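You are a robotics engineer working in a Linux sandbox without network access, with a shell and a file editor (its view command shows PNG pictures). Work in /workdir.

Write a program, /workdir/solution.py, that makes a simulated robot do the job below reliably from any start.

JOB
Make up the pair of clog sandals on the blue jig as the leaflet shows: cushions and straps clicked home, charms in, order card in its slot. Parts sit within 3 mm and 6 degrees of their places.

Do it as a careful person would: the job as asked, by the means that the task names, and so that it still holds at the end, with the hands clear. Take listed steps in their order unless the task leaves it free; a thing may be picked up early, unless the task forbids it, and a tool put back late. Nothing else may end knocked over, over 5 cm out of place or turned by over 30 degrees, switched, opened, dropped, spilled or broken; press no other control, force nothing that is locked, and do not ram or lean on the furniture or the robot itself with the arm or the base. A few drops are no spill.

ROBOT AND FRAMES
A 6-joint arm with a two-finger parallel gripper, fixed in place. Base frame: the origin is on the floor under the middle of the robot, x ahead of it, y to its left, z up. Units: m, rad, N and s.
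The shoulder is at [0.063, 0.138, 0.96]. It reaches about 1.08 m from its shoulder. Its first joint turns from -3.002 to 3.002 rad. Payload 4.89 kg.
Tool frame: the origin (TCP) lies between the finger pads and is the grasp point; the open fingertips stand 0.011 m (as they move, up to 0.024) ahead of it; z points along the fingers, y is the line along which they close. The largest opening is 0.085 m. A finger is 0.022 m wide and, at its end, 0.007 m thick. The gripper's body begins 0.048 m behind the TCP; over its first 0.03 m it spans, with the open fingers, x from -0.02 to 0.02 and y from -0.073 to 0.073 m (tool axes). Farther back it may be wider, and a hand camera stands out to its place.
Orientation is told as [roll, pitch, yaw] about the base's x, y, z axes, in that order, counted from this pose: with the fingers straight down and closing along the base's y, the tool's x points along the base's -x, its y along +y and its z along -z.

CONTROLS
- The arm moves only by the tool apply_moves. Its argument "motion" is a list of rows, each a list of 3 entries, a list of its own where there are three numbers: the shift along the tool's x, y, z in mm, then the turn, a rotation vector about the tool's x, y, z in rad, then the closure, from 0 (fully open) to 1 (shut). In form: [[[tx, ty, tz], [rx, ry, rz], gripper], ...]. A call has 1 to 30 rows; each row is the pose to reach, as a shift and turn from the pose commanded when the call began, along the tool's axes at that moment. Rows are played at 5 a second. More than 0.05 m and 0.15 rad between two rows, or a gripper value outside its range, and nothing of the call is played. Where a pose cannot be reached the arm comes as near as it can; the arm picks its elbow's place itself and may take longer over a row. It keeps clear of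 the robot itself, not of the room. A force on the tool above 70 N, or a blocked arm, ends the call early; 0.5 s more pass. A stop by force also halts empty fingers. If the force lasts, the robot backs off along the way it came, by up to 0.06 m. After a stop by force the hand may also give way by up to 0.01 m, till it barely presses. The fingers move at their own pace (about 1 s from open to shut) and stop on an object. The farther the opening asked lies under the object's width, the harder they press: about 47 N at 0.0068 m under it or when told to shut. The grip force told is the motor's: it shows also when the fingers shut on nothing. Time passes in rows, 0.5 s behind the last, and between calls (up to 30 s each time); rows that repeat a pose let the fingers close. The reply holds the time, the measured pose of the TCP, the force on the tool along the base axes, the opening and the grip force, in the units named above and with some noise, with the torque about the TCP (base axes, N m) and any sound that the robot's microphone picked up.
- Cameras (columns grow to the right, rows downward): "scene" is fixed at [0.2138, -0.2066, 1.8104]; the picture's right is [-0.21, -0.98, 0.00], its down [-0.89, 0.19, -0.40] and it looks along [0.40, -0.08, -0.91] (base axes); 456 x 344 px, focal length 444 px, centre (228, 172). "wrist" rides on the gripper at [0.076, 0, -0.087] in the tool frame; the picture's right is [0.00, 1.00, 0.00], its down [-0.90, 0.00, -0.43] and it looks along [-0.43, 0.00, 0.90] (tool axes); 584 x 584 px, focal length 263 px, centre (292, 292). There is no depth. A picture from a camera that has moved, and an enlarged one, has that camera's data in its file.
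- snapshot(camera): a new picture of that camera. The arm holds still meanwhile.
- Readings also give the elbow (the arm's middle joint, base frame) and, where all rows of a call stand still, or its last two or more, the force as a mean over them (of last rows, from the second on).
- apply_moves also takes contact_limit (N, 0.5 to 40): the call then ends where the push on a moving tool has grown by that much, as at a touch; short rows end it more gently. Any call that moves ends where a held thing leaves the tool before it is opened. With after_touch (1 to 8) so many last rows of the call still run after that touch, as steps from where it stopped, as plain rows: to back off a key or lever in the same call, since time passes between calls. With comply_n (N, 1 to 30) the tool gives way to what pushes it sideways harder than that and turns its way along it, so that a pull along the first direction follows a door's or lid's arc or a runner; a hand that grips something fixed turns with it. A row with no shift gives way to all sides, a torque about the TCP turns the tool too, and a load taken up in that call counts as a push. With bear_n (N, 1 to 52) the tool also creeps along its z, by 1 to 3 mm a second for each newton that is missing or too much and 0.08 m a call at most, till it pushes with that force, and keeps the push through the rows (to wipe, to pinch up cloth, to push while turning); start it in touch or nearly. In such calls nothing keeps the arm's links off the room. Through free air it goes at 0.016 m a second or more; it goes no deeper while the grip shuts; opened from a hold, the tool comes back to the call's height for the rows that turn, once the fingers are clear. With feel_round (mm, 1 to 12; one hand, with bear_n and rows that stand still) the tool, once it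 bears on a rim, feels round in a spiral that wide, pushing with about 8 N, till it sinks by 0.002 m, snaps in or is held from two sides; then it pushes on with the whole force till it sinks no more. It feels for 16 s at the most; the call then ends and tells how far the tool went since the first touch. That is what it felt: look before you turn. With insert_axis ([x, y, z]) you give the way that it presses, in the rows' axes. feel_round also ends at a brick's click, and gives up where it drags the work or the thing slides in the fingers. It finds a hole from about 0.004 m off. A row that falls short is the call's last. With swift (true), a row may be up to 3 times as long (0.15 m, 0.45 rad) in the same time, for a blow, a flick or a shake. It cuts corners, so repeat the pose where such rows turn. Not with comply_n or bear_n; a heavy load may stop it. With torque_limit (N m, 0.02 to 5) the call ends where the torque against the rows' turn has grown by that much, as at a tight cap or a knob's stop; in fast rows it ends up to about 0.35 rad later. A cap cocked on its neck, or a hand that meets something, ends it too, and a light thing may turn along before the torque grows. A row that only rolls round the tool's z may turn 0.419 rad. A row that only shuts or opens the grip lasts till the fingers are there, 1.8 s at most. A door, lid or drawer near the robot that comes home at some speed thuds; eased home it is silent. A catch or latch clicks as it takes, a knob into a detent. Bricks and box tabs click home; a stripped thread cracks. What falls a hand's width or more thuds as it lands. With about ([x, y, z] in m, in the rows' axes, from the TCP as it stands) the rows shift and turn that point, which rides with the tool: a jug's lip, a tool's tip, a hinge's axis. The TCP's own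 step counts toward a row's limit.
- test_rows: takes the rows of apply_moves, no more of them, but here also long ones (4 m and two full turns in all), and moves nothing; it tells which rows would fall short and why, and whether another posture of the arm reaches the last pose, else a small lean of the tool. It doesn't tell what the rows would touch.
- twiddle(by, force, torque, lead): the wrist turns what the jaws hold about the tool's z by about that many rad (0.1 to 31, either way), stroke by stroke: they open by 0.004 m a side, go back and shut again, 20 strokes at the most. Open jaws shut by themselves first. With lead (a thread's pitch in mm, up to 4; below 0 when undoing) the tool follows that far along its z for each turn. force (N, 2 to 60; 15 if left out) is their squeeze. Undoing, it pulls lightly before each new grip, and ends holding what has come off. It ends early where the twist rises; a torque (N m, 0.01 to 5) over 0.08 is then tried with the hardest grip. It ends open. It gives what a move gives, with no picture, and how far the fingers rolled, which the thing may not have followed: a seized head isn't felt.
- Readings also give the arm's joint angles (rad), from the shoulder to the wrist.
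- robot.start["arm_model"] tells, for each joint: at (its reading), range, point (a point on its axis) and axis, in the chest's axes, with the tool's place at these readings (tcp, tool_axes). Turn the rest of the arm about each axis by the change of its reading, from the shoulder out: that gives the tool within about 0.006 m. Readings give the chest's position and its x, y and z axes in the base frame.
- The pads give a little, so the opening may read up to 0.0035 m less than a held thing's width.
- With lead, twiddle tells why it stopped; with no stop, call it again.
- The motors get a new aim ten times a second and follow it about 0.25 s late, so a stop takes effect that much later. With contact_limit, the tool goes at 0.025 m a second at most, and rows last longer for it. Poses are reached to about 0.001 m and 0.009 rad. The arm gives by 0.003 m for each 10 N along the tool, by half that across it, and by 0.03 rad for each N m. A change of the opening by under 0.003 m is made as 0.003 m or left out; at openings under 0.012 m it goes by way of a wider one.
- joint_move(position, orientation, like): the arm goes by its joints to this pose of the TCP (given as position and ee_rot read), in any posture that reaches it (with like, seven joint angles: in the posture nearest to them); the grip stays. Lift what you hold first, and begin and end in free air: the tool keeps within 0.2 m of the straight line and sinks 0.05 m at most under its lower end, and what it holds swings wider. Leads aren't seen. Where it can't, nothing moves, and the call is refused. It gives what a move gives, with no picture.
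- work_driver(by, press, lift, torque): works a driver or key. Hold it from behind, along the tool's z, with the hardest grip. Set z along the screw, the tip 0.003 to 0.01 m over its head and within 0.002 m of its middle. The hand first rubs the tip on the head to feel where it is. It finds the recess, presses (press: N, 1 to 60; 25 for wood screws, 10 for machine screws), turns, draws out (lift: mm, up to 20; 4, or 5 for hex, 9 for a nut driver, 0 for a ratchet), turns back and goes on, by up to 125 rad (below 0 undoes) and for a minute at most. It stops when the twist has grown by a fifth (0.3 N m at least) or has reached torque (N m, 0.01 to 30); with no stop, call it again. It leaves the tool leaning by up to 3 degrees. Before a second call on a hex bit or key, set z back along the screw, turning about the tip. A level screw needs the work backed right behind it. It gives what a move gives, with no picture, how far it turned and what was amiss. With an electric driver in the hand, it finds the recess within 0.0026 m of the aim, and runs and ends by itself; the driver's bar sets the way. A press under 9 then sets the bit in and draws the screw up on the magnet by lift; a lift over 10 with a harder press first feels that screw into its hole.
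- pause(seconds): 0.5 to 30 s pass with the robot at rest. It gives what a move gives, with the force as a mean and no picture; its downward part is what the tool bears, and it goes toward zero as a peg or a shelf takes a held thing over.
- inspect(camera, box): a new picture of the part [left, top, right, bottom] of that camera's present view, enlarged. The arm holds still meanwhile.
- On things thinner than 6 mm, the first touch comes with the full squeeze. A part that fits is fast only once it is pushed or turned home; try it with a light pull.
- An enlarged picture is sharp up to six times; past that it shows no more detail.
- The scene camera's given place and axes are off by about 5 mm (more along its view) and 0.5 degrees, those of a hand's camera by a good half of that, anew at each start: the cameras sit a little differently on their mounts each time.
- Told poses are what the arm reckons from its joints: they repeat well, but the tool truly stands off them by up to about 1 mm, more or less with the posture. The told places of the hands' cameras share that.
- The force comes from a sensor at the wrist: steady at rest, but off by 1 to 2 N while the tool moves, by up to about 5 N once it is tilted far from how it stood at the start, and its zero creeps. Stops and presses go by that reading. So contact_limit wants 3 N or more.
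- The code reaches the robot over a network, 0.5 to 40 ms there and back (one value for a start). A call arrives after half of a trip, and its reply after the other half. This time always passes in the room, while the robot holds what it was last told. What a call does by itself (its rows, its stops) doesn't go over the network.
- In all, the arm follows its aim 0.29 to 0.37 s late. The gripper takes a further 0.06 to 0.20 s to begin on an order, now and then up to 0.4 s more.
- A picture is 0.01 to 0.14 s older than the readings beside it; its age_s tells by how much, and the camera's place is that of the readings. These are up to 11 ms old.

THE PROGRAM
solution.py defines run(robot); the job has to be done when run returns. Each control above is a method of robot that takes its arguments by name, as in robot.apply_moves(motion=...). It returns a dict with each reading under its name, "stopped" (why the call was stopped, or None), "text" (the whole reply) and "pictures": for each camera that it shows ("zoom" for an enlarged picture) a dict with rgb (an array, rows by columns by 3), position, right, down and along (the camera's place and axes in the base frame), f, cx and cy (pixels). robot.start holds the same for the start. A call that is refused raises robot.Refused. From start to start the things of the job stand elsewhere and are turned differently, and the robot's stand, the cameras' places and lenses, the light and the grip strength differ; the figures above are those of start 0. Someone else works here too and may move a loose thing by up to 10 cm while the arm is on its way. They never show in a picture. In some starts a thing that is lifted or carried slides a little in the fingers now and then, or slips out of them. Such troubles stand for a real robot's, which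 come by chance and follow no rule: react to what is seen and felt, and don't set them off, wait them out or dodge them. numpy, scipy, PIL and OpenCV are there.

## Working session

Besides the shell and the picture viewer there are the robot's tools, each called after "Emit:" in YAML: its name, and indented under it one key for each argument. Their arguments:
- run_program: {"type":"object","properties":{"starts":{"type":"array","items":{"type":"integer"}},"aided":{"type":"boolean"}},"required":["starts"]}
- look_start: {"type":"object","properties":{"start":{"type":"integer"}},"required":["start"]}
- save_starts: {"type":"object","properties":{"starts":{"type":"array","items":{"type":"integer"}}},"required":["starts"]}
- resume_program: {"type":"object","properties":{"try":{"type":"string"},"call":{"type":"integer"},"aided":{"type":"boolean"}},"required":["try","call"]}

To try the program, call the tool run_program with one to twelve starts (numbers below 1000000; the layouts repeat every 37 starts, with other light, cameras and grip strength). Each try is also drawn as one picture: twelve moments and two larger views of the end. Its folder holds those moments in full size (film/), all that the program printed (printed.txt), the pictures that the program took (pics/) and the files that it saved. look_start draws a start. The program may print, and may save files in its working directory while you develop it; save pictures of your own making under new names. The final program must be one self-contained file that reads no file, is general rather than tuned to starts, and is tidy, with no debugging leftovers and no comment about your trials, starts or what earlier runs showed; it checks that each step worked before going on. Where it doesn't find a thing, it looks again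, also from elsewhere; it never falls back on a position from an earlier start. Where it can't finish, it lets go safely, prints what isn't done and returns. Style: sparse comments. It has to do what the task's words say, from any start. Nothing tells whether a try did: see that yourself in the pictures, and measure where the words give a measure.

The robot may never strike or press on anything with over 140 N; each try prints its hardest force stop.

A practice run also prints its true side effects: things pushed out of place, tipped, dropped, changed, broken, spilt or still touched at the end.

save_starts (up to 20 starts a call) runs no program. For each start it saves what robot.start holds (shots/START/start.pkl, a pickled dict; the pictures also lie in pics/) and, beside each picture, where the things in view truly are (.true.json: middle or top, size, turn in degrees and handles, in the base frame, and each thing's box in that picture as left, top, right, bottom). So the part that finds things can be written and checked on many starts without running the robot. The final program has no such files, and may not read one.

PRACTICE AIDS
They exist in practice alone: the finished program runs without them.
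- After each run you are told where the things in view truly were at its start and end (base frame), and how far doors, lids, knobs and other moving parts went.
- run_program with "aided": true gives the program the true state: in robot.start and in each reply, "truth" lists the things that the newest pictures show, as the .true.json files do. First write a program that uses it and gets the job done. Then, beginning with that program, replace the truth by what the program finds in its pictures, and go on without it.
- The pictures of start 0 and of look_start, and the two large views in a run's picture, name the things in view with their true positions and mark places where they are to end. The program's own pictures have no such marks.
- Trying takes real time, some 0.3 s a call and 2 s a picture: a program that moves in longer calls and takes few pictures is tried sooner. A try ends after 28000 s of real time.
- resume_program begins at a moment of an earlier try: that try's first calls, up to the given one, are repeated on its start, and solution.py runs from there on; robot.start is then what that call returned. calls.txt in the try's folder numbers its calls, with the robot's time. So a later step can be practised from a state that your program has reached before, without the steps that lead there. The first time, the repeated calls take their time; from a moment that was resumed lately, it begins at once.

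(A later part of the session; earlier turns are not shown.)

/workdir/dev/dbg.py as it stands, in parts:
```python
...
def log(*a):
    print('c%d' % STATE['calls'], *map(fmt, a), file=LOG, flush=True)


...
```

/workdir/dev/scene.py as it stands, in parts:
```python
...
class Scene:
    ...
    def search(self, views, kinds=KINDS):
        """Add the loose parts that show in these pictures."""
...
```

View /workdir/tmp/a.png

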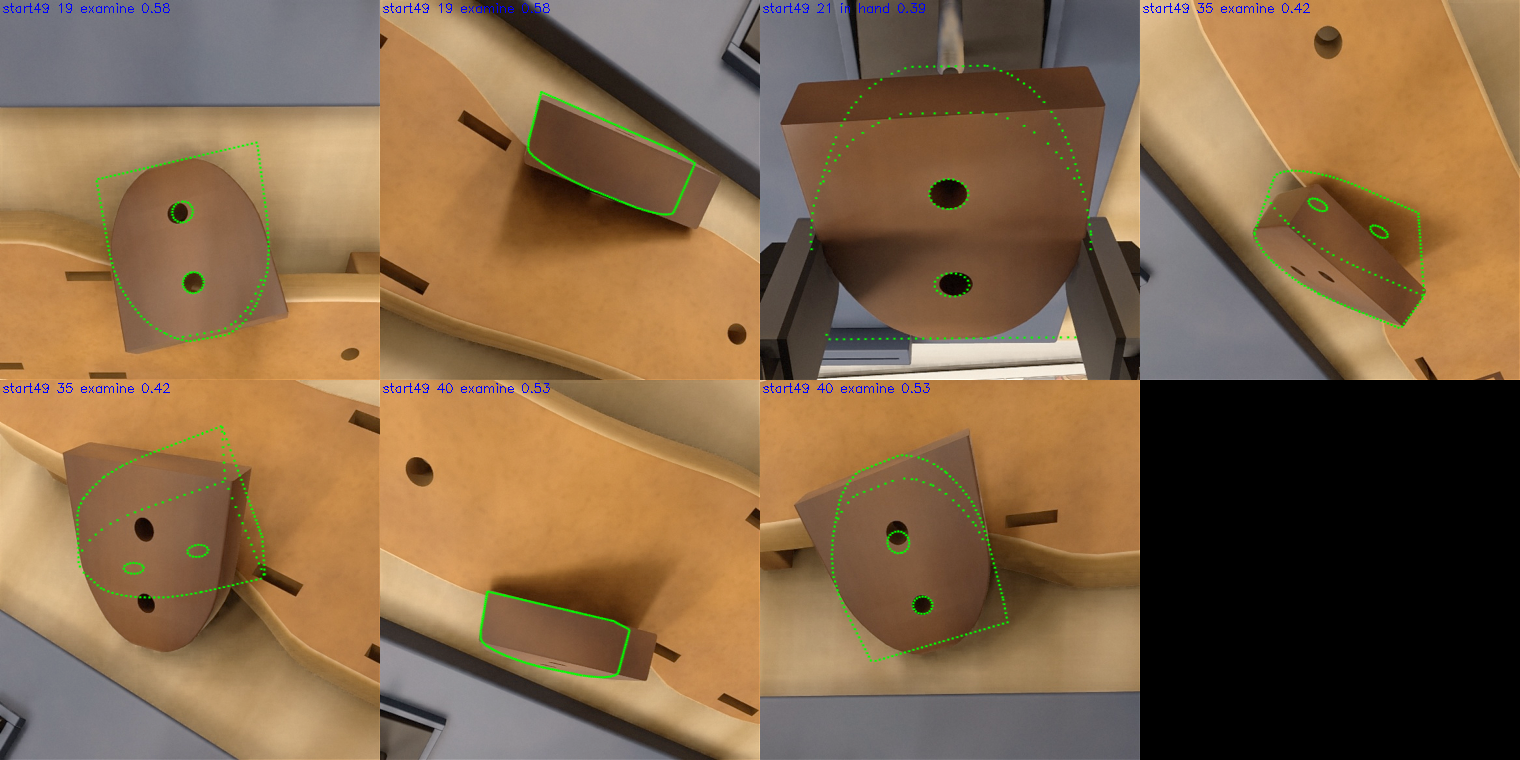

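```bash
cd /workdir; awk '{c=substr($1,2)+0} c>=100 && c<=420' runs/025_start76/log.txt | grep -v "shot\|landed" | cut -c1-170 | head -150
```

```text
c100 refit jig 0.75 0.20 [-0.0 0.3] -0.05 -> [0.3 0.1] 0.00
c104    lowered [0.3 -0.0 4.1] short 0 [0.2 -0.1 0.8] stopped in row 4: the force on the tool changed by as much a
c105    lowered [0.3 -0.1 3.7] short 0 [-0.3 0.4 1.9] stopped in row 5: the force on the tool changed by as much a
c108 in hand 0.82 0.82 [0.1 -0.0 0.0] [0.0 0.3 -0.0]
c110 refit jig 0.74 0.18 [0.3 0.1] -0.01 -> [0.6 0.2] -0.00
c113    lowered [-0.2 0.3 4.3] short 0 [-0.1 0.6 0.8] stopped in row 3: the force on the tool changed by as much a
c114    lowered [-0.2 -0.0 4.1] short 0 [-0.6 0.6 1.6] stopped in row 5: the force on the tool changed by as much a
c115    felt stopped in row 3: it sank and bears again, or is held from two sides; the commanded pose is now the measured one
c115    lowered [-1.5 0.8 -0.8] short 0 [0.2 0.1 7.0] stopped in row 3: it sank and bears again, or is held from t
c118 refit heel tip 0.79 0.95 [-1.2 1.1] -1.43 -> [-99.1 -55.0] -1.43
c122 refit jig 0.66 0.22 [-0.6 0.3] -0.00 -> [0.0 0.5] -0.00
c122 sits? 0.70 1.17 1.37 [-0.6 0.9 -0.1]
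c122 == left heel 1
c124 trace jig 0.81 0.91 moved 0.61 -> [-0.2 0.1] -0.04
c128 examined heel 0.86 [105.3 297.4 0.9]r[0.4 0.1 -101.2] tilt 0.32 moved [0.1 0.2 0.8]
c128 plan direct cost 0.35 w 54.80 gap 6.00 short 0.00 slants 0.32 0.00 place [-98.0 57.1 23.0]r[0.0 0.0 -0.2]
c130 hover 0.96 [0.0 0.1 -0.1] [0.2 -0.1 0.1]
c132 gripped 55.70 of 54.80 force 35.20 [-0.3 0.3 -0.0] None [-0.6 0.5 -0.1]
c136 in hand 0.87 0.87 [-0.1 -0.1 -0.1] [0.1 0.0 0.0]
c137 refit heel tip 0.92 0.29 [0.8 -0.3] 0.06 -> [-97.2 56.8] -0.16
c144    lowered [-0.5 0.1 34.8] short 0 [-1.4 1.1 0.2] stopped in row 5: the force on the tool changed by as much a
c145    lowered [-0.6 -0.1 11.6] short 0 [-3.1 -0.4 2.0] stopped in row 15: the force on the tool changed by as much 
c148 in hand 0.88 0.88 [0.2 0.1 -1.7] [-0.0 4.0 0.1]
c150 in hand 0.87 0.87 [0.2 -0.0 -0.3] [0.0 0.5 0.0]
c151 refit heel tip 0.80 0.32 [0.5 -0.2] 0.03 -> [-96.7 56.5] -0.13
c156    lowered [-0.1 -0.2 35.4] short 0.37 [0.0 0.7 0.3] stopped in row 5: the force on the tool changed by as much a
c157    lowered [-0.7 -0.1 34.7] short 0.37 [-0.3 0.0 -0.7] stopped in row 4: the force on the tool changed by as much a
c160 in hand 0.88 0.88 [0.0 0.0 -0.3] [-0.0 0.7 0.0]
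c161 refit heel tip 0.82 0.34 [-0.0 0.0] 0.07 -> [-96.8 56.6] -0.07
c164    lowered [-0.1 0.2 35.5] short 0.58 [-0.1 0.1 0.0] stopped in row 5: the force on the tool changed by as much a
c165    lowered [-0.2 0.3 34.8] short 0.58 [-0.2 0.6 -0.7] stopped in row 4: the force on the tool changed by as much a
c168 in hand 0.87 0.87 [0.0 0.0 -1.1] [-0.0 2.5 -0.0]
c169 refit heel tip 0.76 0.35 [0.3 0.2] 0.03 -> [-96.5 56.8] -0.04
c173    lowered [-0.7 0.1 35.2] short 1.31 [-0.4 0.8 0.0] stopped in row 5: the force on the tool changed by as much a
c174    lowered [-0.5 0.4 34.7] short 1.31 [1.0 0.6 -0.3] stopped in row 4: the force on the tool changed by as much a
c175 TROUBLE the heel does not go in
c180 in hand 0.86 0.86 [-0.2 -0.0 -0.8] [0.1 2.2 0.0]
c181 set down [-0.3 0.0 1.8]
c188 missing []
c192 missing []
c195 refit heel tip 0.78 0.98 [0.6 0.0] -0.11 -> [-97.9 56.8] -0.12
c195 == left heel 3
c197 trace jig 0.80 0.91 moved 0.63 -> [-0.0 0.0] -0.06
c201 examined heel 0.82 [105.5 298.2 1.0]r[0.5 0.0 -101.4] tilt 0.48 moved [0.3 0.1 0.9]
c201 plan direct cost 0.35 w 54.80 gap 6.00 short 0.00 slants 0.48 0.00 place [-97.9 56.8 23.0]r[0.0 -0.0 -0.1]
c203 hover 0.96 [-0.1 0.1 -0.1] [0.2 -0.0 0.2]
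c205 gripped 56.10 of 54.80 force 35.80 [0.7 0.3 0.7] None [-0.7 -0.3 0.4]
c209 in hand 0.89 0.89 [-0.5 0.3 -0.1] [0.3 -0.1 0.5]
c210 refit heel tip 0.92 0.27 [0.8 -0.2] 0.04 -> [-97.1 56.6] -0.08
c216    lowered [-0.4 -0.1 34.6] short 0 [-1.0 0.1 1.2] stopped in row 5: the force on the tool changed by as much a
c217    lowered [-0.3 -0.1 34.7] short 0 [-0.1 1.1 -0.6] stopped in row 3: the force on the tool changed by as much a
c220 in hand 0.87 0.87 [0.0 -0.0 -0.4] [-0.0 0.9 -0.1]
c221 refit heel tip 0.90 0.27 [-0.2 0.0] -0.00 -> [-97.2 56.6] -0.08
c228    lowered [-0.2 0.0 -0.5] short 0 [0.2 0.5 0.8] stopped in row 22: the force on the tool changed by as much 
c231 refit heel 0.81 0.92 [-0.8 0.0] 0.19 -> [-98.0 56.7] 0.11
c232 refit heel tip 0.71 0.29 [0.4 0.1] -0.02 -> [-96.8 56.8] -0.10
c232 == right heel 1
c234 trace jig 0.78 0.89 moved 0.68 -> [0.2 0.1] -0.08
c238 examined heel 0.82 [-5.3 -345.4 0.9]r[-0.2 0.0 3.0] tilt 0.22 moved [-0.0 -0.3 0.7]
c238 plan direct cost 0.35 w 54.80 gap 6.00 short 0.00 slants 0.22 0.00 place [-99.1 -54.9 23.0]r[-0.0 -0.0 -1.4]
c240 hover 0.95 [-0.1 0.2 -0.1] [-0.0 0.2 -0.2]
c242 gripped 56.10 of 54.80 force 36.10 [0.0 0.7 0.6] None [0.9 -0.3 -0.3]
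c246 in hand 0.89 0.89 [0.3 0.3 0.2] [-0.1 0.3 0.7]
c247 refit heel tip 0.83 0.27 [-0.2 -0.3] 0.11 -> [-99.3 -55.2] -1.24
c253    lowered [0.4 0.3 -0.6] short 0 [-0.1 0.7 0.7] stopped in row 22: the force on the tool changed by as much 
c256 refit heel 0.88 0.92 [0.2 0.1] -0.00 -> [-99.0 -55.1] -1.25
c257 refit heel tip 0.84 0.42 [0.0 0.2] 0.50 -> [-99.3 -55.0] -0.75
c257 == left sole 1
c259 trace jig 0.78 0.85 moved 0.76 -> [0.4 0.0] -0.06
c263 examined left sole 0.88 [-118.1 200.7 0.1]r[0.1 -0.2 0.2] tilt 0.20 moved [-0.1 0.3 -0.1]
c263 plan direct cost 0.01 w 56.50 gap 6.00 short 0.00 slants 0.20 0.00 place [-96.8 56.8 15.0]r[0.0 -0.0 -0.0]
c265 hover 0.87 [-0.3 -0.0 0.1] [0.2 -0.0 -0.0]
c267 gripped 58.30 of 56.50 force 44.10 [0.4 0.7 0.4] None [0.3 0.1 -0.3]
c271 in hand 0.75 0.75 [-0.2 1.7 -0.6] [-0.1 0.2 0.4]
c275    lowered [0.2 0.4 12.3] short 0 [0.0 0.7 0.6] stopped in row 8: the force on the tool changed by as much a
c276    lowered [0.1 0.4 12.3] short 0 [-0.4 0.5 1.0] stopped in row 4: the force on the tool changed by as much a
c279 in hand 0.24 0.76 [1.1 -0.5 -9.7] [-0.2 7.1 -0.4]
c281 in hand 0.78 0.78 [0.1 -0.0 0.0] [0.0 -0.0 0.0]
c288    lowered [0.3 0.3 12.5] short 0 [-0.1 -0.1 -0.2] stopped in row 8: the force on the tool changed by as much a
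c289    lowered [0.4 0.2 12.5] short 0 [0.2 0.2 -0.2] stopped in row 3: the force on the tool changed by as much a
c292 in hand 0.17 0.75 [0.0 -0.7 -9.9] [-0.1 7.3 -0.5]
c294 in hand 0.75 0.75 [0.0 0.0 -0.0] [-0.0 0.0 -0.0]
c299    lowered [-0.5 -0.0 12.5] short 0 [-0.4 0.6 0.1] stopped in row 8: the force on the tool changed by as much a
c300    lowered [-0.7 -0.1 12.5] short 0 [-0.9 0.5 -0.3] stopped in row 4: the force on the tool changed by as much a
c303 in hand 0.18 0.72 [-1.3 -0.5 -9.8] [0.1 7.3 -0.3]
c305 in hand 0.72 0.72 [0.0 -0.0 -0.0] [0.0 0.0 -0.0]
c310    lowered [-1.0 -0.3 13.9] short 0 [0.3 -0.4 -1.9] stopped in row 7: the force on the tool changed by as much a
c311    lowered [-0.2 -0.0 12.6] short 0 [-0.4 -0.2 -1.2] stopped in row 4: the force on the tool changed by as much a
c312 TROUBLE the left sole does not go in
c317 DROPPED left sole [-30.4 200.0 75.7] holds False
c317 TROUBLE injected drop
c323 missing []
c323 == left sole 4
c325 trace jig 0.76 0.86 moved 0.84 -> [0.3 -0.0] -0.08
c329 examined left sole 0.87 [-120.5 188.1 0.1]r[0.0 -0.2 -1.3] tilt 0.25 moved [0.1 0.1 0.1]
c329 plan direct cost 0.01 w 56.50 gap 6.00 short 0.00 slants 0.25 0.00 place [-96.8 56.8 15.0]r[0.0 -0.0 -0.0]
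c331 hover 0.87 [-0.3 -0.0 0.1] [0.1 -0.0 -0.0]
c333 gripped 58.30 of 56.50 force 41.50 [-0.2 0.8 1.2] None [0.5 -1.0 -0.2]
c337 in hand 0.76 0.76 [0.1 0.9 -0.7] [-0.2 0.3 0.1]
c343    lowered [-0.1 -0.1 12.1] short 0 [-1.0 1.3 0.2] stopped in row 8: the force on the tool changed by as much a
c344    lowered [-0.4 -0.2 12.1] short 0 [-1.1 0.6 0.5] stopped in row 3: the force on the tool changed by as much a
c347 in hand 0.21 0.77 [1.2 -0.4 -10.1] [-0.1 7.3 -0.2]
c349 in hand 0.78 0.78 [0.0 0.0 -0.1] [-0.0 0.0 -0.0]
c355    lowered [-0.8 0.3 12.3] short 0 [-0.9 0.2 -0.1] stopped in row 8: the force on the tool changed by as much a
c356    lowered [-0.3 0.3 12.4] short 0 [-1.6 0.2 0.6] stopped in row 3: the force on the tool changed by as much a
c359 in hand 0.19 0.75 [-0.1 -0.6 -9.9] [-0.1 7.2 -0.4]
c361 in hand 0.75 0.75 [0.0 -0.0 -0.0] [-0.0 0.0 -0.0]
c366    lowered [-0.3 -0.6 12.4] short 0 [-0.6 -0.1 -0.2] stopped in row 8: the force on the tool changed by as much a
c367    lowered [-0.3 -0.6 12.4] short 0 [-0.7 -0.3 0.6] stopped in row 4: the force on the tool changed by as much a
c370 in hand 0.17 0.71 [-1.4 -0.5 -9.7] [0.1 7.2 -0.3]
c372 in hand 0.70 0.70 [0.0 0.0 -0.1] [0.0 0.0 -0.0]
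c377    lowered [-0.4 -0.4 14.8] short 0 [0.6 0.6 -2.1] stopped in row 7: the force on the tool changed by as much a
c378    lowered [-0.1 -0.2 12.6] short 0 [0.3 1.3 0.1] stopped in row 5: the force on the tool changed by as much a
c379 TROUBLE the left sole does not go in
c384 in hand 0.15 0.65 [-2.7 0.0 -9.1] [0.1 7.0 0.0]
c386 in hand 0.64 0.64 [-0.0 -0.0 0.0] [0.0 0.0 -0.0]
c387 set down [0.4 0.1 0.4]
c394 missing []
c398 missing []
c398 == left sole 6
c400 trace jig 0.76 0.86 moved 0.82 -> [0.5 0.1] -0.06
c404 examined left sole 0.82 [-120.1 188.4 0.2]r[0.0 -0.4 -1.6] tilt 0.37 moved [0.3 -0.1 -0.2]
c404 plan direct cost 0.01 w 56.50 gap 6.00 short 0.00 slants 0.37 0.00 place [-96.8 56.8 15.0]r[0.0 -0.0 -0.0]
c406 hover 0.88 [-0.4 -0.0 0.1] [0.2 0.2 0.0]
c408 gripped 58.30 of 56.50 force 43.20 [0.4 0.8 0.5] None [0.1 0.1 0.6]
c412 in hand 0.74 0.74 [0.1 1.5 -0.7] [-0.1 0.2 0.3]
c418    lowered [-0.1 0.3 11.8] short 0 [-0.1 0.4 -0.3] stopped in row 8: the force on the tool changed by as much a
c419    lowered [-0.1 0.0 4.0] short 0 [-0.3 0.6 -0.8] stopped in row 7: the force on the tool changed by as much a
```

```bash
cd /workdir; grep -E "^c(137|195|210|231|232|247|257) " runs/025_start76/log.txt | grep shot; awk '{c=substr($1,2)+0} c>=418 && c<=700' runs/025_start76/log.txt | grep -E "refit|==|TROUBLE|lowered" | grep -v shot | cut -c1-100 | head -70
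```

```text
c137    shot 26 refit heel tip 0.92
c195    shot 37 refit heel tip 0.78
c210    shot 42 refit heel tip 0.92
c231    shot 45 refit heel 0.81
c232    shot 46 refit heel tip 0.71
c247    shot 51 refit heel tip 0.83
c257    shot 53 refit heel tip 0.84
c418    lowered [-0.1 0.3 11.8] short 0 [-0.1 0.4 -0.3] stopped in row 8: the force on the tool chan
c419    lowered [-0.1 0.0 4.0] short 0 [-0.3 0.6 -0.8] stopped in row 7: the force on the tool chang
c429    lowered [-0.9 -0.1 12.1] short 0 [-0.3 1.1 -0.5] stopped in row 8: the force on the tool cha
c430    lowered [-0.4 -0.2 12.2] short 0 [-0.6 1.0 -0.3] stopped in row 3: the force on the tool cha
c439    lowered [0.0 0.3 12.3] short 0 [-0.9 0.8 -0.1] stopped in row 8: the force on the tool chang
c440    lowered [-0.3 0.4 12.2] short 0 [-0.8 1.0 0.6] stopped in row 4: the force on the tool chang
c451    lowered [-0.9 -0.2 12.7] short 0 [-0.1 0.7 -1.4] stopped in row 8: the force on the tool cha
c452    lowered [-0.9 -0.2 12.4] short 0 [-1.2 0.2 -0.7] stopped in row 3: the force on the tool cha
c453 TROUBLE the left sole does not go in
c472 == left sole 8
c491    lowered [-0.7 0.0 12.1] short 0 [-0.1 0.9 0.5] stopped in row 9: the force on the tool chang
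c492    lowered [-0.4 0.1 12.1] short 0 [-0.1 0.8 0.7] stopped in row 3: the force on the tool chang
c501    lowered [-0.5 -0.0 12.3] short 0 [-1.4 0.4 0.6] stopped in row 8: the force on the tool chan
c502    lowered [-0.0 0.1 12.5] short 0 [-0.8 0.1 0.9] stopped in row 3: the force on the tool chang
c511    lowered [-1.0 0.2 11.9] short 0 [-0.1 1.3 0.0] stopped in row 9: the force on the tool chang
c512    lowered [-0.8 0.2 12.0] short 0 [-0.5 1.5 0.0] stopped in row 3: the force on the tool chang
c524    lowered [-0.3 0.3 14.0] short 0 [0.0 0.8 -2.2] stopped in row 8: the force on the tool chang
c525    lowered [-0.6 0.2 12.7] short 0 [-0.4 0.8 -0.2] stopped in row 4: the force on the tool chan
c526 TROUBLE the left sole does not go in
c545 == left sole 10
c562    lowered [-0.8 -0.3 11.6] short 0 [-0.8 0.8 0.4] stopped in row 8: the force on the tool chan
c563    lowered [-0.6 -0.4 11.7] short 0 [-1.2 1.1 0.2] stopped in row 3: the force on the tool chan
c572    lowered [-0.4 -0.3 12.0] short 0 [0.1 0.7 -0.6] stopped in row 8: the force on the tool chan
c573    lowered [-0.6 -0.3 12.0] short 0 [-0.6 0.4 0.1] stopped in row 4: the force on the tool chan
c581    lowered [-0.6 -0.3 12.0] short 0 [-1.3 1.1 0.1] stopped in row 9: the force on the tool chan
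c582    lowered [-0.5 -0.2 12.1] short 0 [-2.1 0.6 0.0] stopped in row 3: the force on the tool chan
c590    lowered [-1.0 0.2 12.2] short 0 [-1.1 0.7 0.5] stopped in row 9: the force on the tool chang
c591    lowered [-1.4 0.3 12.0] short 0 [-1.8 -0.1 0.3] stopped in row 3: the force on the tool chan
c592 TROUBLE the left sole does not go in
c611 == left sole 12
c631    lowered [-0.7 0.0 -0.1] short 0 [-0.1 -0.1 -0.2] stopped in row 14: the force on the tool ch
c634 refit left sole 0.78 0.94 [-0.6 -0.3] 0.27 -> [-97.4 56.4] 0.27
c634 == right sole 1
c648 TROUBLE injected drop
c654 == right sole 3
c672    lowered [0.1 -0.0 -0.2] short 0 [-0.4 0.7 1.2] stopped in row 14: the force on the tool chan
c675 refit right sole 0.77 0.96 [-0.2 -0.1] 0.05 -> [-99.5 -55.1] 0.04
c675 == left cushion 1
c690 refit left sole 0.58 0.12 [0.2 0.5] -0.06 -> [-97.2 56.9] 0.21
c696    lowered [0.2 -0.0 3.9] short 0.00 [0.1 1.3 0.1] stopped in row 4: the force on the tool chan
c697    lowered [-0.0 0.0 -0.0] short 0.00 [-1.5 0.5 7.5] 
c700 refit cushion 0.78 1.00 [-0.3 -0.6] -0.00 -> [-97.5 56.3] 0.21
```

```bash
cd /workdir; OMP_NUM_THREADS=1 python3 dev/shots.py 025_start76:26,37,45,46,51,53 -s 500 -c 3; cat dev/vision.py | sed -n 1,109p
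```

```text
from parts import *


def boldness(view, pixels, normal, pitch):
    """For each trial placing of an outline, how well it lies on edges of the picture."""
    tone = cv2.GaussianBlur(np.sqrt(view.tone), (0, 0), pitch * 0.7)
    a, b = (sample(tone, pixels + s * pitch * normal) for s in (-1, 1))
    contrast = np.linalg.norm(a - b, axis=2) / ((a + b).mean(2) + 0.1)
    return (contrast / (contrast + 0.15)).mean(1)


def outline_of(shape, T, view):
    return edge_frame(shape, T, view, *edge_points(shape, T, view, 200, creases=False)[:2])


def slide(shape, T, view, reach):
    """The picture shift, up to reach pixels, that lays the shape's edges best on the picture's."""
    _, pixels, normal = outline_of(shape, T, view)
    if len(pixels) < 10:
        return np.zeros(2)
    pitch = max(1.0, reach / 16)
    grid = np.arange(-reach, reach + 0.1, pitch)
    shifts = lattice(grid, grid, [0])[:, :2]
    return shifts[boldness(view, pixels + shifts[:, None], normal, pitch).argmax()]


def camera_shift(shape, T, view):
    """The shift of the camera, along its own axes, that lays the shape's edges best on the picture's."""
    points, _, normal = outline_of(shape, T, view)
    shifts, pitch = lattice(range(-12, 13), range(-12, 13), range(-20, 21)), 0.6 * view.scale(points.mean(0))
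    scores = [boldness(view, view.project(points - some[:, None] @ view.T[:3, :3].T), normal, pitch) for some in np.array_split(shifts, 20)]
    return shifts[np.concatenate(scores).argmax()]


def slips(shape, T, view, pivot, count=3):
    """The likeliest poses of a part that has slid between the pads, from T; all in the tool's frame."""
    points, _, normal = outline_of(shape, T, view)
    if len(points) < 10:
        return []
    pitch, shifts = max(1.0, 0.5 * view.scale(pivot)), lattice(range(-10, 11), [0], range(-5, 16))
    reach = np.linalg.norm((points - pivot)[:, ::2], axis=1).max()
    found = []
    for tilt in np.arange(-0.45, 0.45, max(1.2 / reach, 0.02)):
        R = turn(EY * tilt)
        scores = boldness(view, view.project((points - pivot) @ R.T + pivot + shifts[:, None]), normal, pitch)
        found.append((scores.max(), tilt, pose(pivot + shifts[scores.argmax()], R) @ pose(-pivot) @ T))
    best = []
    for _, tilt, P in sorted(found, key=lambda f: -f[0]):
        if len(best) < count and all(abs(tilt - other) * reach > 3 for other, _ in best):
            best.append((tilt, P))
    return [P for _, P in best]


def match_edges(shape, T, view, reach, shift=0.0, count=260, others=()):
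    """Points on the shape's edges with the picture edges found for them: points, targets, normals, weights."""
    k, part, kind = edge_points(shape, T, view, count, others=others)
    if len(k) == 0:
        return np.zeros((0, 3)), np.zeros((0, 2)), np.zeros((0, 2)), np.zeros(0)
    points, pixels, normal = edge_frame(shape, T, view, k, part)
    along, contrast = find_edges(view, pixels + shift, normal, reach, np.where(kind == 0, shape.paint[k], -1))
    weight = contrast ** 2 / (contrast ** 2 + 0.06 ** 2) * np.array([1, 0.4, 1])[kind]
    return points, pixels + shift + along[:, None] * normal, normal, weight


FREE = np.array([30, 30, 30, 1, 1, 1.0])
FLAT = np.array([30, 30, 30, 1e-4, 1e-4, 1.0])


class Fit:
    def __init__(self, T, score, seen):
        self.T, self.score, self.seen = T, score, seen


def refine(shape, T, views, reaches, spread=FREE, count=260, others=()):
    """Fit the shape's pose to the pictures. Reaches are in millimetres; spread is the doubt about the given pose."""
    first = T
    for reach in reaches:
        matches = []
        for view in views:
            scale = view.scale(T[:3, 3])
            points, *rest = match_edges(shape, T, view, max(2.0, reach * scale), count=count, others=others)
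            matches.append((view, scale, apply(inv(T), points), *rest))
        for _ in range(3):
            H, g = np.diag(1 / spread ** 2), offset(T, first) / spread ** 2
            for view, scale, points, targets, normal, weight in matches:
                points = apply(T, points)
                q = apply(inv(view.T), points)
                slope = np.c_[normal, -(normal * q[:, :2]).sum(1) / q[:, 2]] * (view.f / q[:, 2:]) @ view.T[:3, :3].T
                J = np.c_[slope, np.cross(points - T[:3, 3], slope)] / scale
                error = ((targets - view.project(points)) * normal).sum(1) / scale
                width = max(reach / 2.5, 0.8 / scale)
                w = weight / (1 + (error / width) ** 2) ** 1.5 / (8 * width ** 2)
                H, g = H + J.T @ (J * w[:, None]), g + J.T @ (w * error)
            T = nudge(T, np.linalg.solve(H, g))
    return Fit(T, *agreement(shape, T, views, count, others))


def agreement(shape, T, views, count=260, others=()):
    """The share of the shape's visible outline that lies on an edge of the pictures, and how much of it shows."""
    hits = []
    for view in views:
        k, part, _ = edge_points(shape, T, view, count, False, others)
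        if len(k):
            _, pixels, normal = edge_frame(shape, T, view, k, part)
            near = max(1.2, 0.4 * view.scale(T[:3, 3]))
            along, contrast = find_edges(view, pixels, normal, 2 * near)
            hits.append(contrast ** 2 / (contrast ** 2 + 0.05 ** 2) / (1 + (along / near) ** 4))
    hits = np.concatenate(hits + [np.zeros(0)])
    return (hits.mean() if len(hits) > 15 else 0.0), len(hits) / (count * len(views))
```

View /workdir/tmp/a.png

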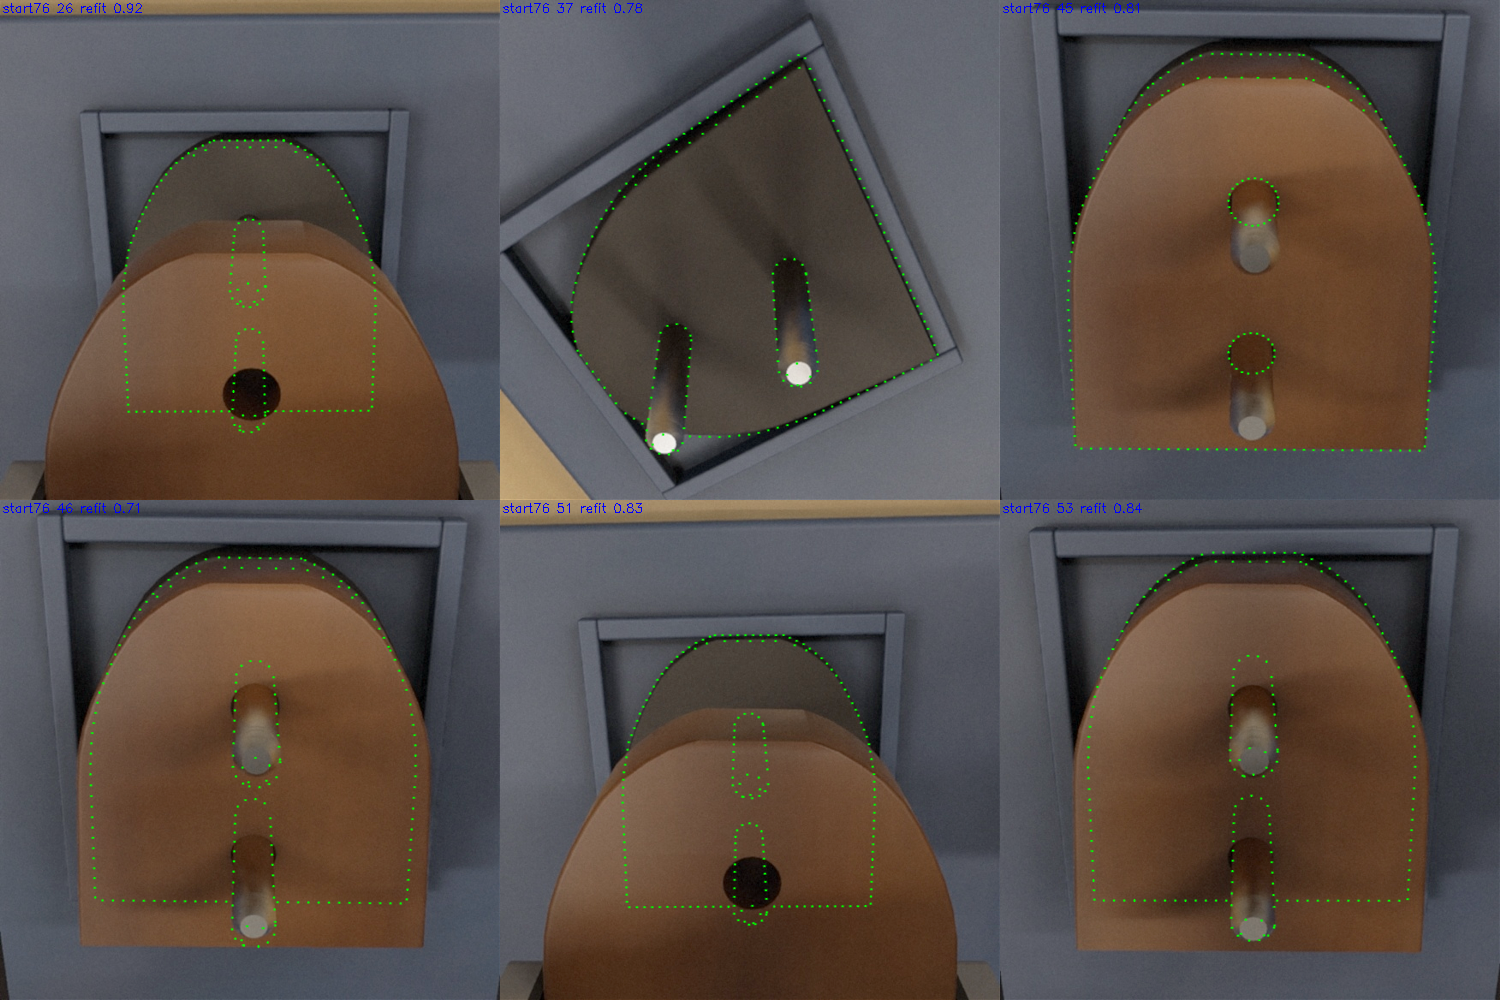

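```bash
cd /workdir; cat > tmp/tipstat.py <<'E'
import re,glob
import numpy as np
for f in sorted(glob.glob('/workdir/runs/0[12][0-9]_start*/log.txt')):
    run=int(f.split('/')[-2][:3])
    if run<17: continue
    step=None;out={}
    for l in open(f):
        m=re.match(r'c\d+ == (.*) (\d+)',l)
        if m: step=m[1]; continue
        if not step or not re.search('heel|sole',step): continue
        side=step.split()[0]; o=out.setdefault(side,[])
        m=re.match(r'c\d+ refit (heel tip|heel|\w+ sole) ([\d.]+) ([\d.]+) .*-> \[(\S+) (\S+)\]',l)
        if m and (m[4] and (float(m[5])>0)==(side=='left')): o.append(('T' if m[1]=='heel tip' and float(m[3])>.8 else 't' if m[1]=='heel tip' else m[1].split()[-1][0].upper())+'%.1f'%(float(m[4])+98.5))
        m=re.match(r'c\d+ +lowered \[\S+ \S+ (\S+)\]',l)
        if m and 'tip' not in step and float(m[1])>3: o.append('!')
    for s,o in out.items(): print(f.split('/')[-2][:3],f.split('/')[-2][9:],s[0],' '.join(o[:14]))
E
python3 tmp/tipstat.py | head -150
```

```text
017 0 l T0.6 t0.6 H0.3 t0.4 S0.2
017 0 r T0.4 t0.3 H0.4 t0.3 S0.4
017 1 l T0.5 t0.4 H0.6 t0.3 S0.3
017 1 r T0.2 t0.2 H0.3 t0.2 S0.2
017 10 l T-0.2 t-0.1 H-0.1 t-0.3 S-0.2
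017 10 r T0.1 t0.3 H0.2 t0.2 S0.6
017 11 l T0.1 t0.1 H0.5 t0.4 S0.5
017 11 r T0.4 t0.4 H0.3 t0.5 S0.8
017 2 l T0.5 t0.6 H0.6 t0.5 S0.2
017 2 r T0.5 t0.5 H0.5 t0.5 S0.0
017 3 l T0.4 t0.2 H-0.2 t0.3 S0.7
017 3 r T0.1 t0.1 H0.2 t0.2 S0.3
017 4 l T0.6 t0.5 H0.1 t0.4 S0.1
017 4 r T0.3 t0.2 H-0.1 t0.3 S0.4
017 5 l T0.3 t0.4 H0.1 t0.1 S-0.4
017 5 r T0.6 t1.0 H0.8 t1.3 S1.2
017 6 l T-0.5 t-0.3 H-0.1 t-0.4 S0.0
017 6 r T0.3 t0.3 H0.5 t0.5 S0.6
017 7 l T0.2
017 7 r T-0.1
017 8 l T-0.3 t-0.5 H-0.7 t-0.3 S-0.4
017 8 r T-0.5 t-0.7 H-0.7 t-0.7 ! ! S-0.6
017 9 l T0.0 t-0.2 H-0.4 t-0.2 S-0.4
017 9 r T0.0 t-0.4 H-0.1 t0.0 S-0.7
018 0 l T0.0 t-0.3 H-0.3 t-0.3 S-0.6
018 0 r T-0.6 T-0.7 t-0.7 H-0.4 t-0.5 S-0.6
018 10 l T-0.5 t-0.5 H-0.7 t-0.4 S-0.5
018 10 r T-0.6 t-0.9 H-0.7 t-0.7 S-0.5
018 12 l T0.4 t0.1 H-0.1 t0.0 S-0.6
018 12 r T0.3 t0.5 H0.7 t0.5 S0.4
018 13 l T0.0 t0.0 H0.0 t-0.1 S-0.4
018 13 r T-0.2 t-0.2 H-0.9 t-0.1 S-0.7
018 14 l T0.3 t0.4 H0.8 t0.5 S0.3
018 14 r T0.9 t1.2 H1.3 t1.0 S0.7
018 15 l T0.6 t0.3 H0.5 t0.5 S0.3
018 15 r T0.4 t0.2 H-0.1 t0.0 S-0.1
018 16 l T-0.1 t-0.2 H-0.3 t-0.2 S-0.2
018 16 r T0.4 t0.4 H0.3 t0.4 S0.2
018 17 l T0.1 T0.6 T0.3 t0.2 H-0.5 t0.1 S-0.3
018 17 r T0.0 t0.2 H0.3 t0.1 S-0.1
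018 18 l T0.3 t0.4 H0.3 t0.4 S0.2
018 18 r T0.1 t-0.2 H-0.6 t0.0 S-0.2
018 19 l T0.6 t0.4 H0.2 t0.4 S0.2
018 19 r T0.3 t0.3 H0.0 t0.2 S0.3
018 42 l T0.4 t0.4 H0.7 t0.6 ! ! S0.7
018 42 r T0.2 t0.5 H0.7 t0.4 S0.3
018 44 l T0.1 t-0.4 ! ! t-0.3 H-0.2 t-0.2 S-0.5
018 44 r T-0.1 t0.0 H0.3 t0.2 S0.3
021 10 l T0.0 t-0.5 H-0.2 t-0.1 S-0.7
021 10 r T0.3 t0.3 H0.7 t0.5 S0.5
021 14 l T0.5 t0.5 H0.6 t0.8 S0.3
021 14 r T0.0 t0.4 H0.6 t0.3 S0.0
021 15 l T-0.5 t-0.6 H-0.5 t-0.6 S-0.7
021 15 r T-0.3 t-0.4 H-0.2 t-0.5 S-0.2
021 16 l T0.2 t0.0 H-0.3 t-0.1 S-0.5
021 16 r T0.5 t0.2 H0.1 t0.3 S-0.1
021 18 l T0.3 t0.2 H0.6 t0.2 S0.5
021 18 r T-0.2 t0.1 H0.1 t-0.3 S-0.8
021 38 l T-0.1 t-0.2 H0.0 t-0.2 S-0.4
021 38 r T-0.3 t-0.1 H0.0 t-0.1 S-0.2
021 39 l T0.4 t0.5 H0.3 t0.4 S0.3
021 39 r T0.2 t-0.3 H-0.4 t-0.2 S-0.2
021 40 l T1.0 t0.6 H0.3 t0.3 S-0.3
021 40 r T0.5 t0.2 H0.3 t0.3 S0.4
021 41 l T0.8 t0.8 H0.6 t0.5 S0.1
021 41 r T0.7 t0.5 H0.7 t0.8 S0.9
021 43 l T0.3 t0.0 H-0.3 t0.1 S0.4
021 43 r T0.1 t0.4 H0.3 t0.4 S-0.3
021 44 l T-0.8 t-0.9 H-1.0 t-0.7 S-0.5
021 44 r T-0.1 t-0.3 H-0.5 t-0.3 S-0.2
021 45 l T0.3 t0.2 ! ! t0.5 H0.8 t0.6 S0.7
021 45 r T0.7 t1.1 H1.0 t0.7 S0.7
022 46 l T-0.2 t-0.5 H-0.9 t-0.7 S-0.6
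022 46 r T0.3 t0.2 H0.6 t0.3 S-0.3
022 51 l T0.7 t0.5 H0.6 t0.6 S0.9
022 51 r T0.1 t0.5 H0.5 t0.4 S0.6
022 52 l T0.4 t0.4 H0.4 t0.6 S0.8
022 52 r T0.3 t0.4 H0.5 t0.3 S-0.2
022 54 l T0.1 t-1.2 ! ! t-1.1 ! ! t-1.0 ! ! t-1.0 ! ! T-1.4
022 54 r T-1.4 T-1.2 T-0.8 T-0.8 T-0.9 T-0.3 t-1.0 ! H-1.3 t-1.4 ! ! ! !
022 56 l T0.5 t-0.3 ! ! t-1.1 H-1.1 t-1.2 S-1.1
022 56 r T0.9 t-2.6 H-3.3 t-2.6 S-2.6
023 78 l T0.1 t0.2 H-0.2 t-0.1 S0.7 S0.6 S0.2
023 78 r t0.3 t-0.1 H-0.1 t-0.1 S0.1
024 37 l 
024 47 l T0.2 t0.1 H-0.3 t0.0 S-0.1
024 47 r T-0.1 T0.1 t0.1 H-0.5 t-0.1 S0.1
024 48 l T0.0 T-0.4 t-0.2 ! H-0.6 t-0.1 S0.4 S0.3
024 48 r T-0.5 T-0.3 t-0.1 H-0.3 t-0.1 S-0.3
024 49 l T0.5 t0.8 H1.3 t0.8 S0.7
024 49 r T-0.1 t0.1 t0.3 H0.4 t0.4 S0.5
024 50 l T-0.5 t-0.1 H-0.2 t0.0 S-0.7
024 50 r T-0.2 t0.1 H0.4 t0.2 S-0.3
024 53 l 
024 54 l T0.0 t0.2 H0.8 t0.6 ! ! S-0.2
024 54 r T0.4 t0.3 H0.6 t0.5 S-0.5 S0.1 S0.1
024 55 l T0.8 T0.6 t0.3 H-0.1 t0.7 S1.3 S0.2 S0.8
024 55 r T-0.9 t-0.4 H-1.0 t-0.5 S-0.3
024 76 l T-0.7 t-1.0 H-0.9 t-0.8 S-1.0
024 76 r T0.3 T-0.1 T0.2 t0.1 H0.3 t0.5 t0.5 S0.4
025 37 l T0.6 T0.5 t0.5 H0.7 t0.9 S0.9
025 37 r T0.4 t0.4 ! ! t0.1 H0.1 t0.5 t0.5 S0.1
025 40 l T-0.4 T-0.5 t-0.6 H-0.4 t-0.2 S-0.4
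025 40 r T0.4 T0.3 t0.1 H-0.1 t0.2 S0.4
025 45 l T0.1 t-0.3 H-0.2 t-0.3 S-0.2
025 45 r T0.7 t0.8 H0.6 t0.4 S0.2
025 49 l T0.2 t0.1 ! ! t0.2 ! ! t0.6 ! ! t0.1 ! ! T0.3
025 49 r T-0.1
025 50 l T0.7 t0.5 H0.4 t0.5 S0.1
025 50 r T0.3 t0.6 H0.1 t0.3 S0.0
025 53 l T0.9 T0.7 T0.4 t0.4 H0.1 t0.5 S0.3
025 53 r T0.2 t0.0 H-0.2 t-0.1 S-0.5
025 55 l T0.7 T0.7 t0.5 H0.7 t0.7 S0.2
025 55 r T0.1 t0.3 H0.0 t0.2 S0.1
025 76 l T0.5 t1.3 ! ! t1.8 ! ! t1.7 ! ! t2.0 ! ! T0.6
025 76 r T-0.6 t-0.8 H-0.5 t-0.8 S-1.0
```

```bash
cd /workdir; show(){ echo "### $1 $2-$3"; awk -v a=$2 -v b=$3 '{c=substr($1,2)+0} c>=a && c<=b' runs/025_start$1/log.txt | grep -v landed | cut -c1-165; }; show 55 226 240; show 55 273 290; show 37 35 55; grep -n "does not sit" runs/025_start50/log.txt; grep -A3 -E "^c757 " runs/025_start40/text.txt | cut -c1-700 | head -2;  grep -E "^c907 " runs/025_start53/text.txt | cut -c1-700; show 40 750 758; show 53 898 908
```

```text
### 55 226-240
c226 refit right sole 0.77 0.96 [-0.1 0.1] 0.18 -> [-98.4 -55.5] 0.19
c226    shot 46 refit right sole 0.77
c226 == left cushion 1
c228 trace jig 0.84 0.64 moved 0.51 -> [0.4 0.1] -0.06
c228    shot 47 trace jig 0.84
c228 trace left sole 0.83 0.97 moved 0.51 -> [-97.9 56.2] 0.07
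c228    shot 48 trace left sole 0.83
c228 trace right sole 0.79 0.97 moved 0.40 -> [-98.3 -55.6] 0.31
c228    shot 49 trace right sole 0.79
c232    shot 50 examine cushion 0.41
c232 examined cushion 0.41 [-96.1 425.2 0.1]r[-0.0 -0.0 -178.4] tilt 0.03 moved [0.2 0.2 0.1]
c232 TROUBLE the cushion is not where it was seen
c238    shot 51 round toe strap 0.84 toe strap 0.96
c238 missing []
c238 == left cushion 3
c240 trace jig 0.88 0.61 moved 0.65 -> [-0.0 -0.3] -0.03
c240    shot 52 trace jig 0.88
c240 trace left sole 0.94 0.97 moved 0.51 -> [-98.2 55.5] 0.22
c240    shot 53 trace left sole 0.94
c240 trace right sole 0.87 0.97 moved 0.28 -> [-98.4 -55.8] 0.24
c240    shot 54 trace right sole 0.87
### 55 273-290
c273 == right cushion 1
c275 trace jig 0.85 0.62 moved 0.14 -> [0.1 0.2] -0.02
c275    shot 61 trace jig 0.85
c275 trace left sole 0.93 0.89 moved 1.19 -> [-98.4 55.2] 0.45
c275    shot 62 trace left sole 0.93
c275 trace right sole 0.85 0.97 moved 0.33 -> [-98.5 -55.3] 0.21
c275    shot 63 trace right sole 0.85
c279    shot 64 examine cushion 0.43
c279 examined cushion 0.43 [-126.5 -430.7 0.2]r[-0.0 0.0 -118.9] tilt 0.03 moved [0.1 0.1 0.2]
c279 TROUBLE the cushion is not where it was seen
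c285    shot 65 round toe strap 0.84 toe strap 0.96
c285 missing [('cushion', 1)]
c289    shot 66 round toe strap 0.84 toe strap 0.96
c289 missing [('cushion', 1)]
### 37 35-55
c35    shot 1 survey left sole 0.90 right sole 0.94
c35 missing [] least (np.float64(0.78), 'daisy')
c35 == left heel tip 1
c37 trace jig 0.84 0.96 moved 0.55 -> [0.5 -0.2] -0.01
c37    shot 2 trace jig 0.84
c41    shot 3 examine heel tip 0.30
c41 examined heel tip 0.30 [-141.2 330.0 -0.0]r[0.0 0.0 18.6] tilt 0.04 moved [0.2 -0.3 0.0]
c41 TROUBLE the heel tip is not where it was seen
c47    shot 4 round left sole 0.90 right sole 0.94
c47 missing []
c47 == left heel tip 3
c49 trace jig 0.87 0.93 moved 0.40 -> [0.4 0.0] -0.01
c49    shot 5 trace jig 0.87
c53    shot 6 examine heel tip 0.88
c53 examined heel tip 0.88 [-124.8 271.1 0.1]r[-0.0 0.0 14.2] tilt 0.03 moved [-0.5 0.1 0.1]
c53 plan direct cost 0.07 w 30.00 gap 6.00 short 0.00 slants 0.03 0.00 place [-98.5 56.3 15.0]r[0.0 0.0 0.0]
c55    shot 7 hover heel tip 0.96
c55 hover 0.96 [0.4 -0.2 0.0] [0.1 0.1 -0.0]
175:c260 TROUBLE the cushion does not sit in its place
193:c277 TROUBLE the cushion does not sit in its place
c757 apply_moves {} 15 time_s: 1386.7 | position: [0.286, -0.3887, 0.7985] | ee_rot: [-0.061, 1.056, 1.166] | ft_force: [-1.9, -1.4, 0.9] | moment: [0.15, -0.17, 0.18] | grip_width: 0.0297 | grasp_force: 0.0 | out of reach, approached as far as the arm can: row 14 (row 14: the arm would meet the robot's body; short by 0.007 m and 0.0 rad) | 
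c758 pause {'seconds': 1.0} 0 time_s: 1388.2 | position: [0.286, -0.3887, 0.7986] | ee_rot: [-0.061, 1.055, 1.166] | ft_force: [-2.0, -1.4, 0.9] | mean force: [-1.98, -1.45, 0.66] | moment: [0.16, -0.17, 0.18] | grip_width: 0.0297 | grasp_force: 0.1 | 
c907 apply_moves {} 6 time_s: 1817.3 | position: [0.277, -0.3964, 0.8139] | ee_rot: [-0.408, 1.126, 0.747] | ft_force: [-5.5, -0.6, 1.9] | moment: [0.39, -0.46, 0.56] | grip_width: 0.0331 | grasp_force: 0.0 | out of reach, approached as far as the arm can: row 5 (row 5: the arm would meet the robot's body; short by 0.023 m and 0.0 rad) | 
### 40 750-758
c755    shot 202 examine stud 0.92
c755 examined stud 0.92 [-147.1 -383.5 10.0]r[-49.8 -80.6 -51.9] tilt 90.42 moved [2.6 2.1 0.6]
c755 plan direct cost 2.80 w 18 gap 6.00 short 0.79 slants 60.43 30.00 place [14.5 -59.4 68.4]r[0.0 -0.0 -90.1]
c757 TROUBLE the arm fell short
### 53 898-908
c898    shot 231 examine daisy 0.65
c898 examined daisy 0.65 [78.2 9.8 15.6]r[30.1 -30.2 57.3] tilt 40.79 moved [0.1 0.0 -0.2]
c905    shot 232 examine daisy 0.81
c905 examined daisy 0.81 [-150.5 -296.1 11.1]r[-48.3 -82.0 -62.6] tilt 88.91 moved [-2.0 -0.2 -0.1]
c905 plan direct cost 3.21 w 21.60 gap 6.00 short 3.01 slants 66.76 22.50 place [61.7 -38.9 58.4]r[0.0 0.0 179.7]
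c907 TROUBLE the arm fell short
```

```bash
cd /workdir; awk -v a=240 -v b=300 '{c=substr($1,2)+0} c>=a && c<=b' runs/025_start50/log.txt | grep -v "landed\|trace" | cut -c1-150;  OMP_NUM_THREADS=1 python3 dev/shots.py 025_start55:50,64 025_start37:3 -s 330 -c 6
```

```text
c240    shot 55 examine cushion 0.70
c240 examined cushion 0.70 [-171.8 438.2 1.5]r[1.6 -3.3 -86.6] tilt 3.34 moved [0.5 -0.4 1.2]
c240 plan direct cost 0.45 w 41.80 gap 6.00 short 0.68 slants 3.34 0.00 place [-97.4 55.6 55.0]r[0.0 0.0 0.0]
c242    shot 56 hover cushion 0.77
c242 hover 0.77 [0.1 0.1 -0.1] [0.2 -0.0 1.1]
c244 gripped 40.00 of 41.80 force 10.60 [-0.5 0.1 0.5] None [0.2 0.4 0.8]
c248 in hand 0.69 0.69 [-0.7 -0.2 1.0] [0.8 0.5 0.6]
c248    shot 57 in hand cushion 0.69
c249 refit left sole 0.63 0.25 [-0.8 0.2] -0.01 -> [-98.2 55.9] 0.00
c249    shot 58 refit left sole 0.63
c252    lowered [-0.5 -0.2 4.2] short 0 [-0.4 0.4 1.2] stopped in row 4: the force on the tool changed by as much a
c253    lowered [-0.2 -0.4 1.4] short 0 [-0.4 0.4 0.2] stopped in row 5: the force on the tool changed by as much a
c256 refit cushion 0.38 1.00 [0.5 0.4] 0.05 -> [-97.7 56.3] 0.05
c256    shot 59 refit cushion 0.38
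c260 refit left sole 0.71 0.26 [0.1 0.3] -0.05 -> [-98.1 56.2] -0.05
c260    shot 60 refit left sole 0.71
c260    shot 61 sits cushion 0.62
c260 sits? 0.62 5.19 0.52 [-1.7 -0.1 4.9]
c260 TROUBLE the cushion does not sit in its place
c266    shot 62 round toe strap 0.79 instep strap 0.84
c266 missing []
c266 == left cushion 3
c272    shot 66 examine cushion 0.72
c272 examined cushion 0.72 [-100.1 56.1 59.8]r[2.0 -1.7 0.6] tilt 2.63 moved [-0.4 -0.1 -0.1]
c273 refit cushion 0.37 1.00 [0.3 -0.8] 0.29 -> [-99.2 55.7] 0.26
c273    shot 67 refit cushion 0.37
c277 refit left sole 0.72 0.26 [1.5 -0.5] -0.14 -> [-98.1 56.1] -0.17
c277    shot 68 refit left sole 0.72
c277    shot 69 sits cushion 0.59
c277 sits? 0.59 5.09 2.62 [-1.8 -0.2 4.7]
c277 TROUBLE the cushion does not sit in its place
c283    shot 70 round toe strap 0.79 instep strap 0.84
c283 missing []
c283 == left cushion 5
c289    shot 74 examine cushion 0.76
c289 examined cushion 0.76 [-100.1 56.0 60.0]r[-0.6 -1.0 -0.5] tilt 1.14 moved [-0.1 0.3 0.3]
c289 plan direct cost 0.44 w 41.80 gap 6.00 short 0.68 slants 1.14 0.00 place [-98.1 56.1 55.0]r[0.0 0.0 -0.2]
c291    shot 75 hover cushion 0.84
c291 hover 0.84 [0.4 0.0 -0.1] [0.0 0.1 0.4]
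c293 gripped 40.00 of 41.80 force 10.20 [-0.4 0.3 0.3] None [-0.4 -0.0 0.3]
c296 in hand 0.73 0.73 [-0.7 -0.0 0.8] [-0.0 0.7 -0.2]
c296    shot 76 in hand cushion 0.73
c297 refit left sole 0.70 0.22 [-0.3 0.4] 0.04 -> [-98.4 56.5] -0.13
c297    shot 77 refit left sole 0.70
```

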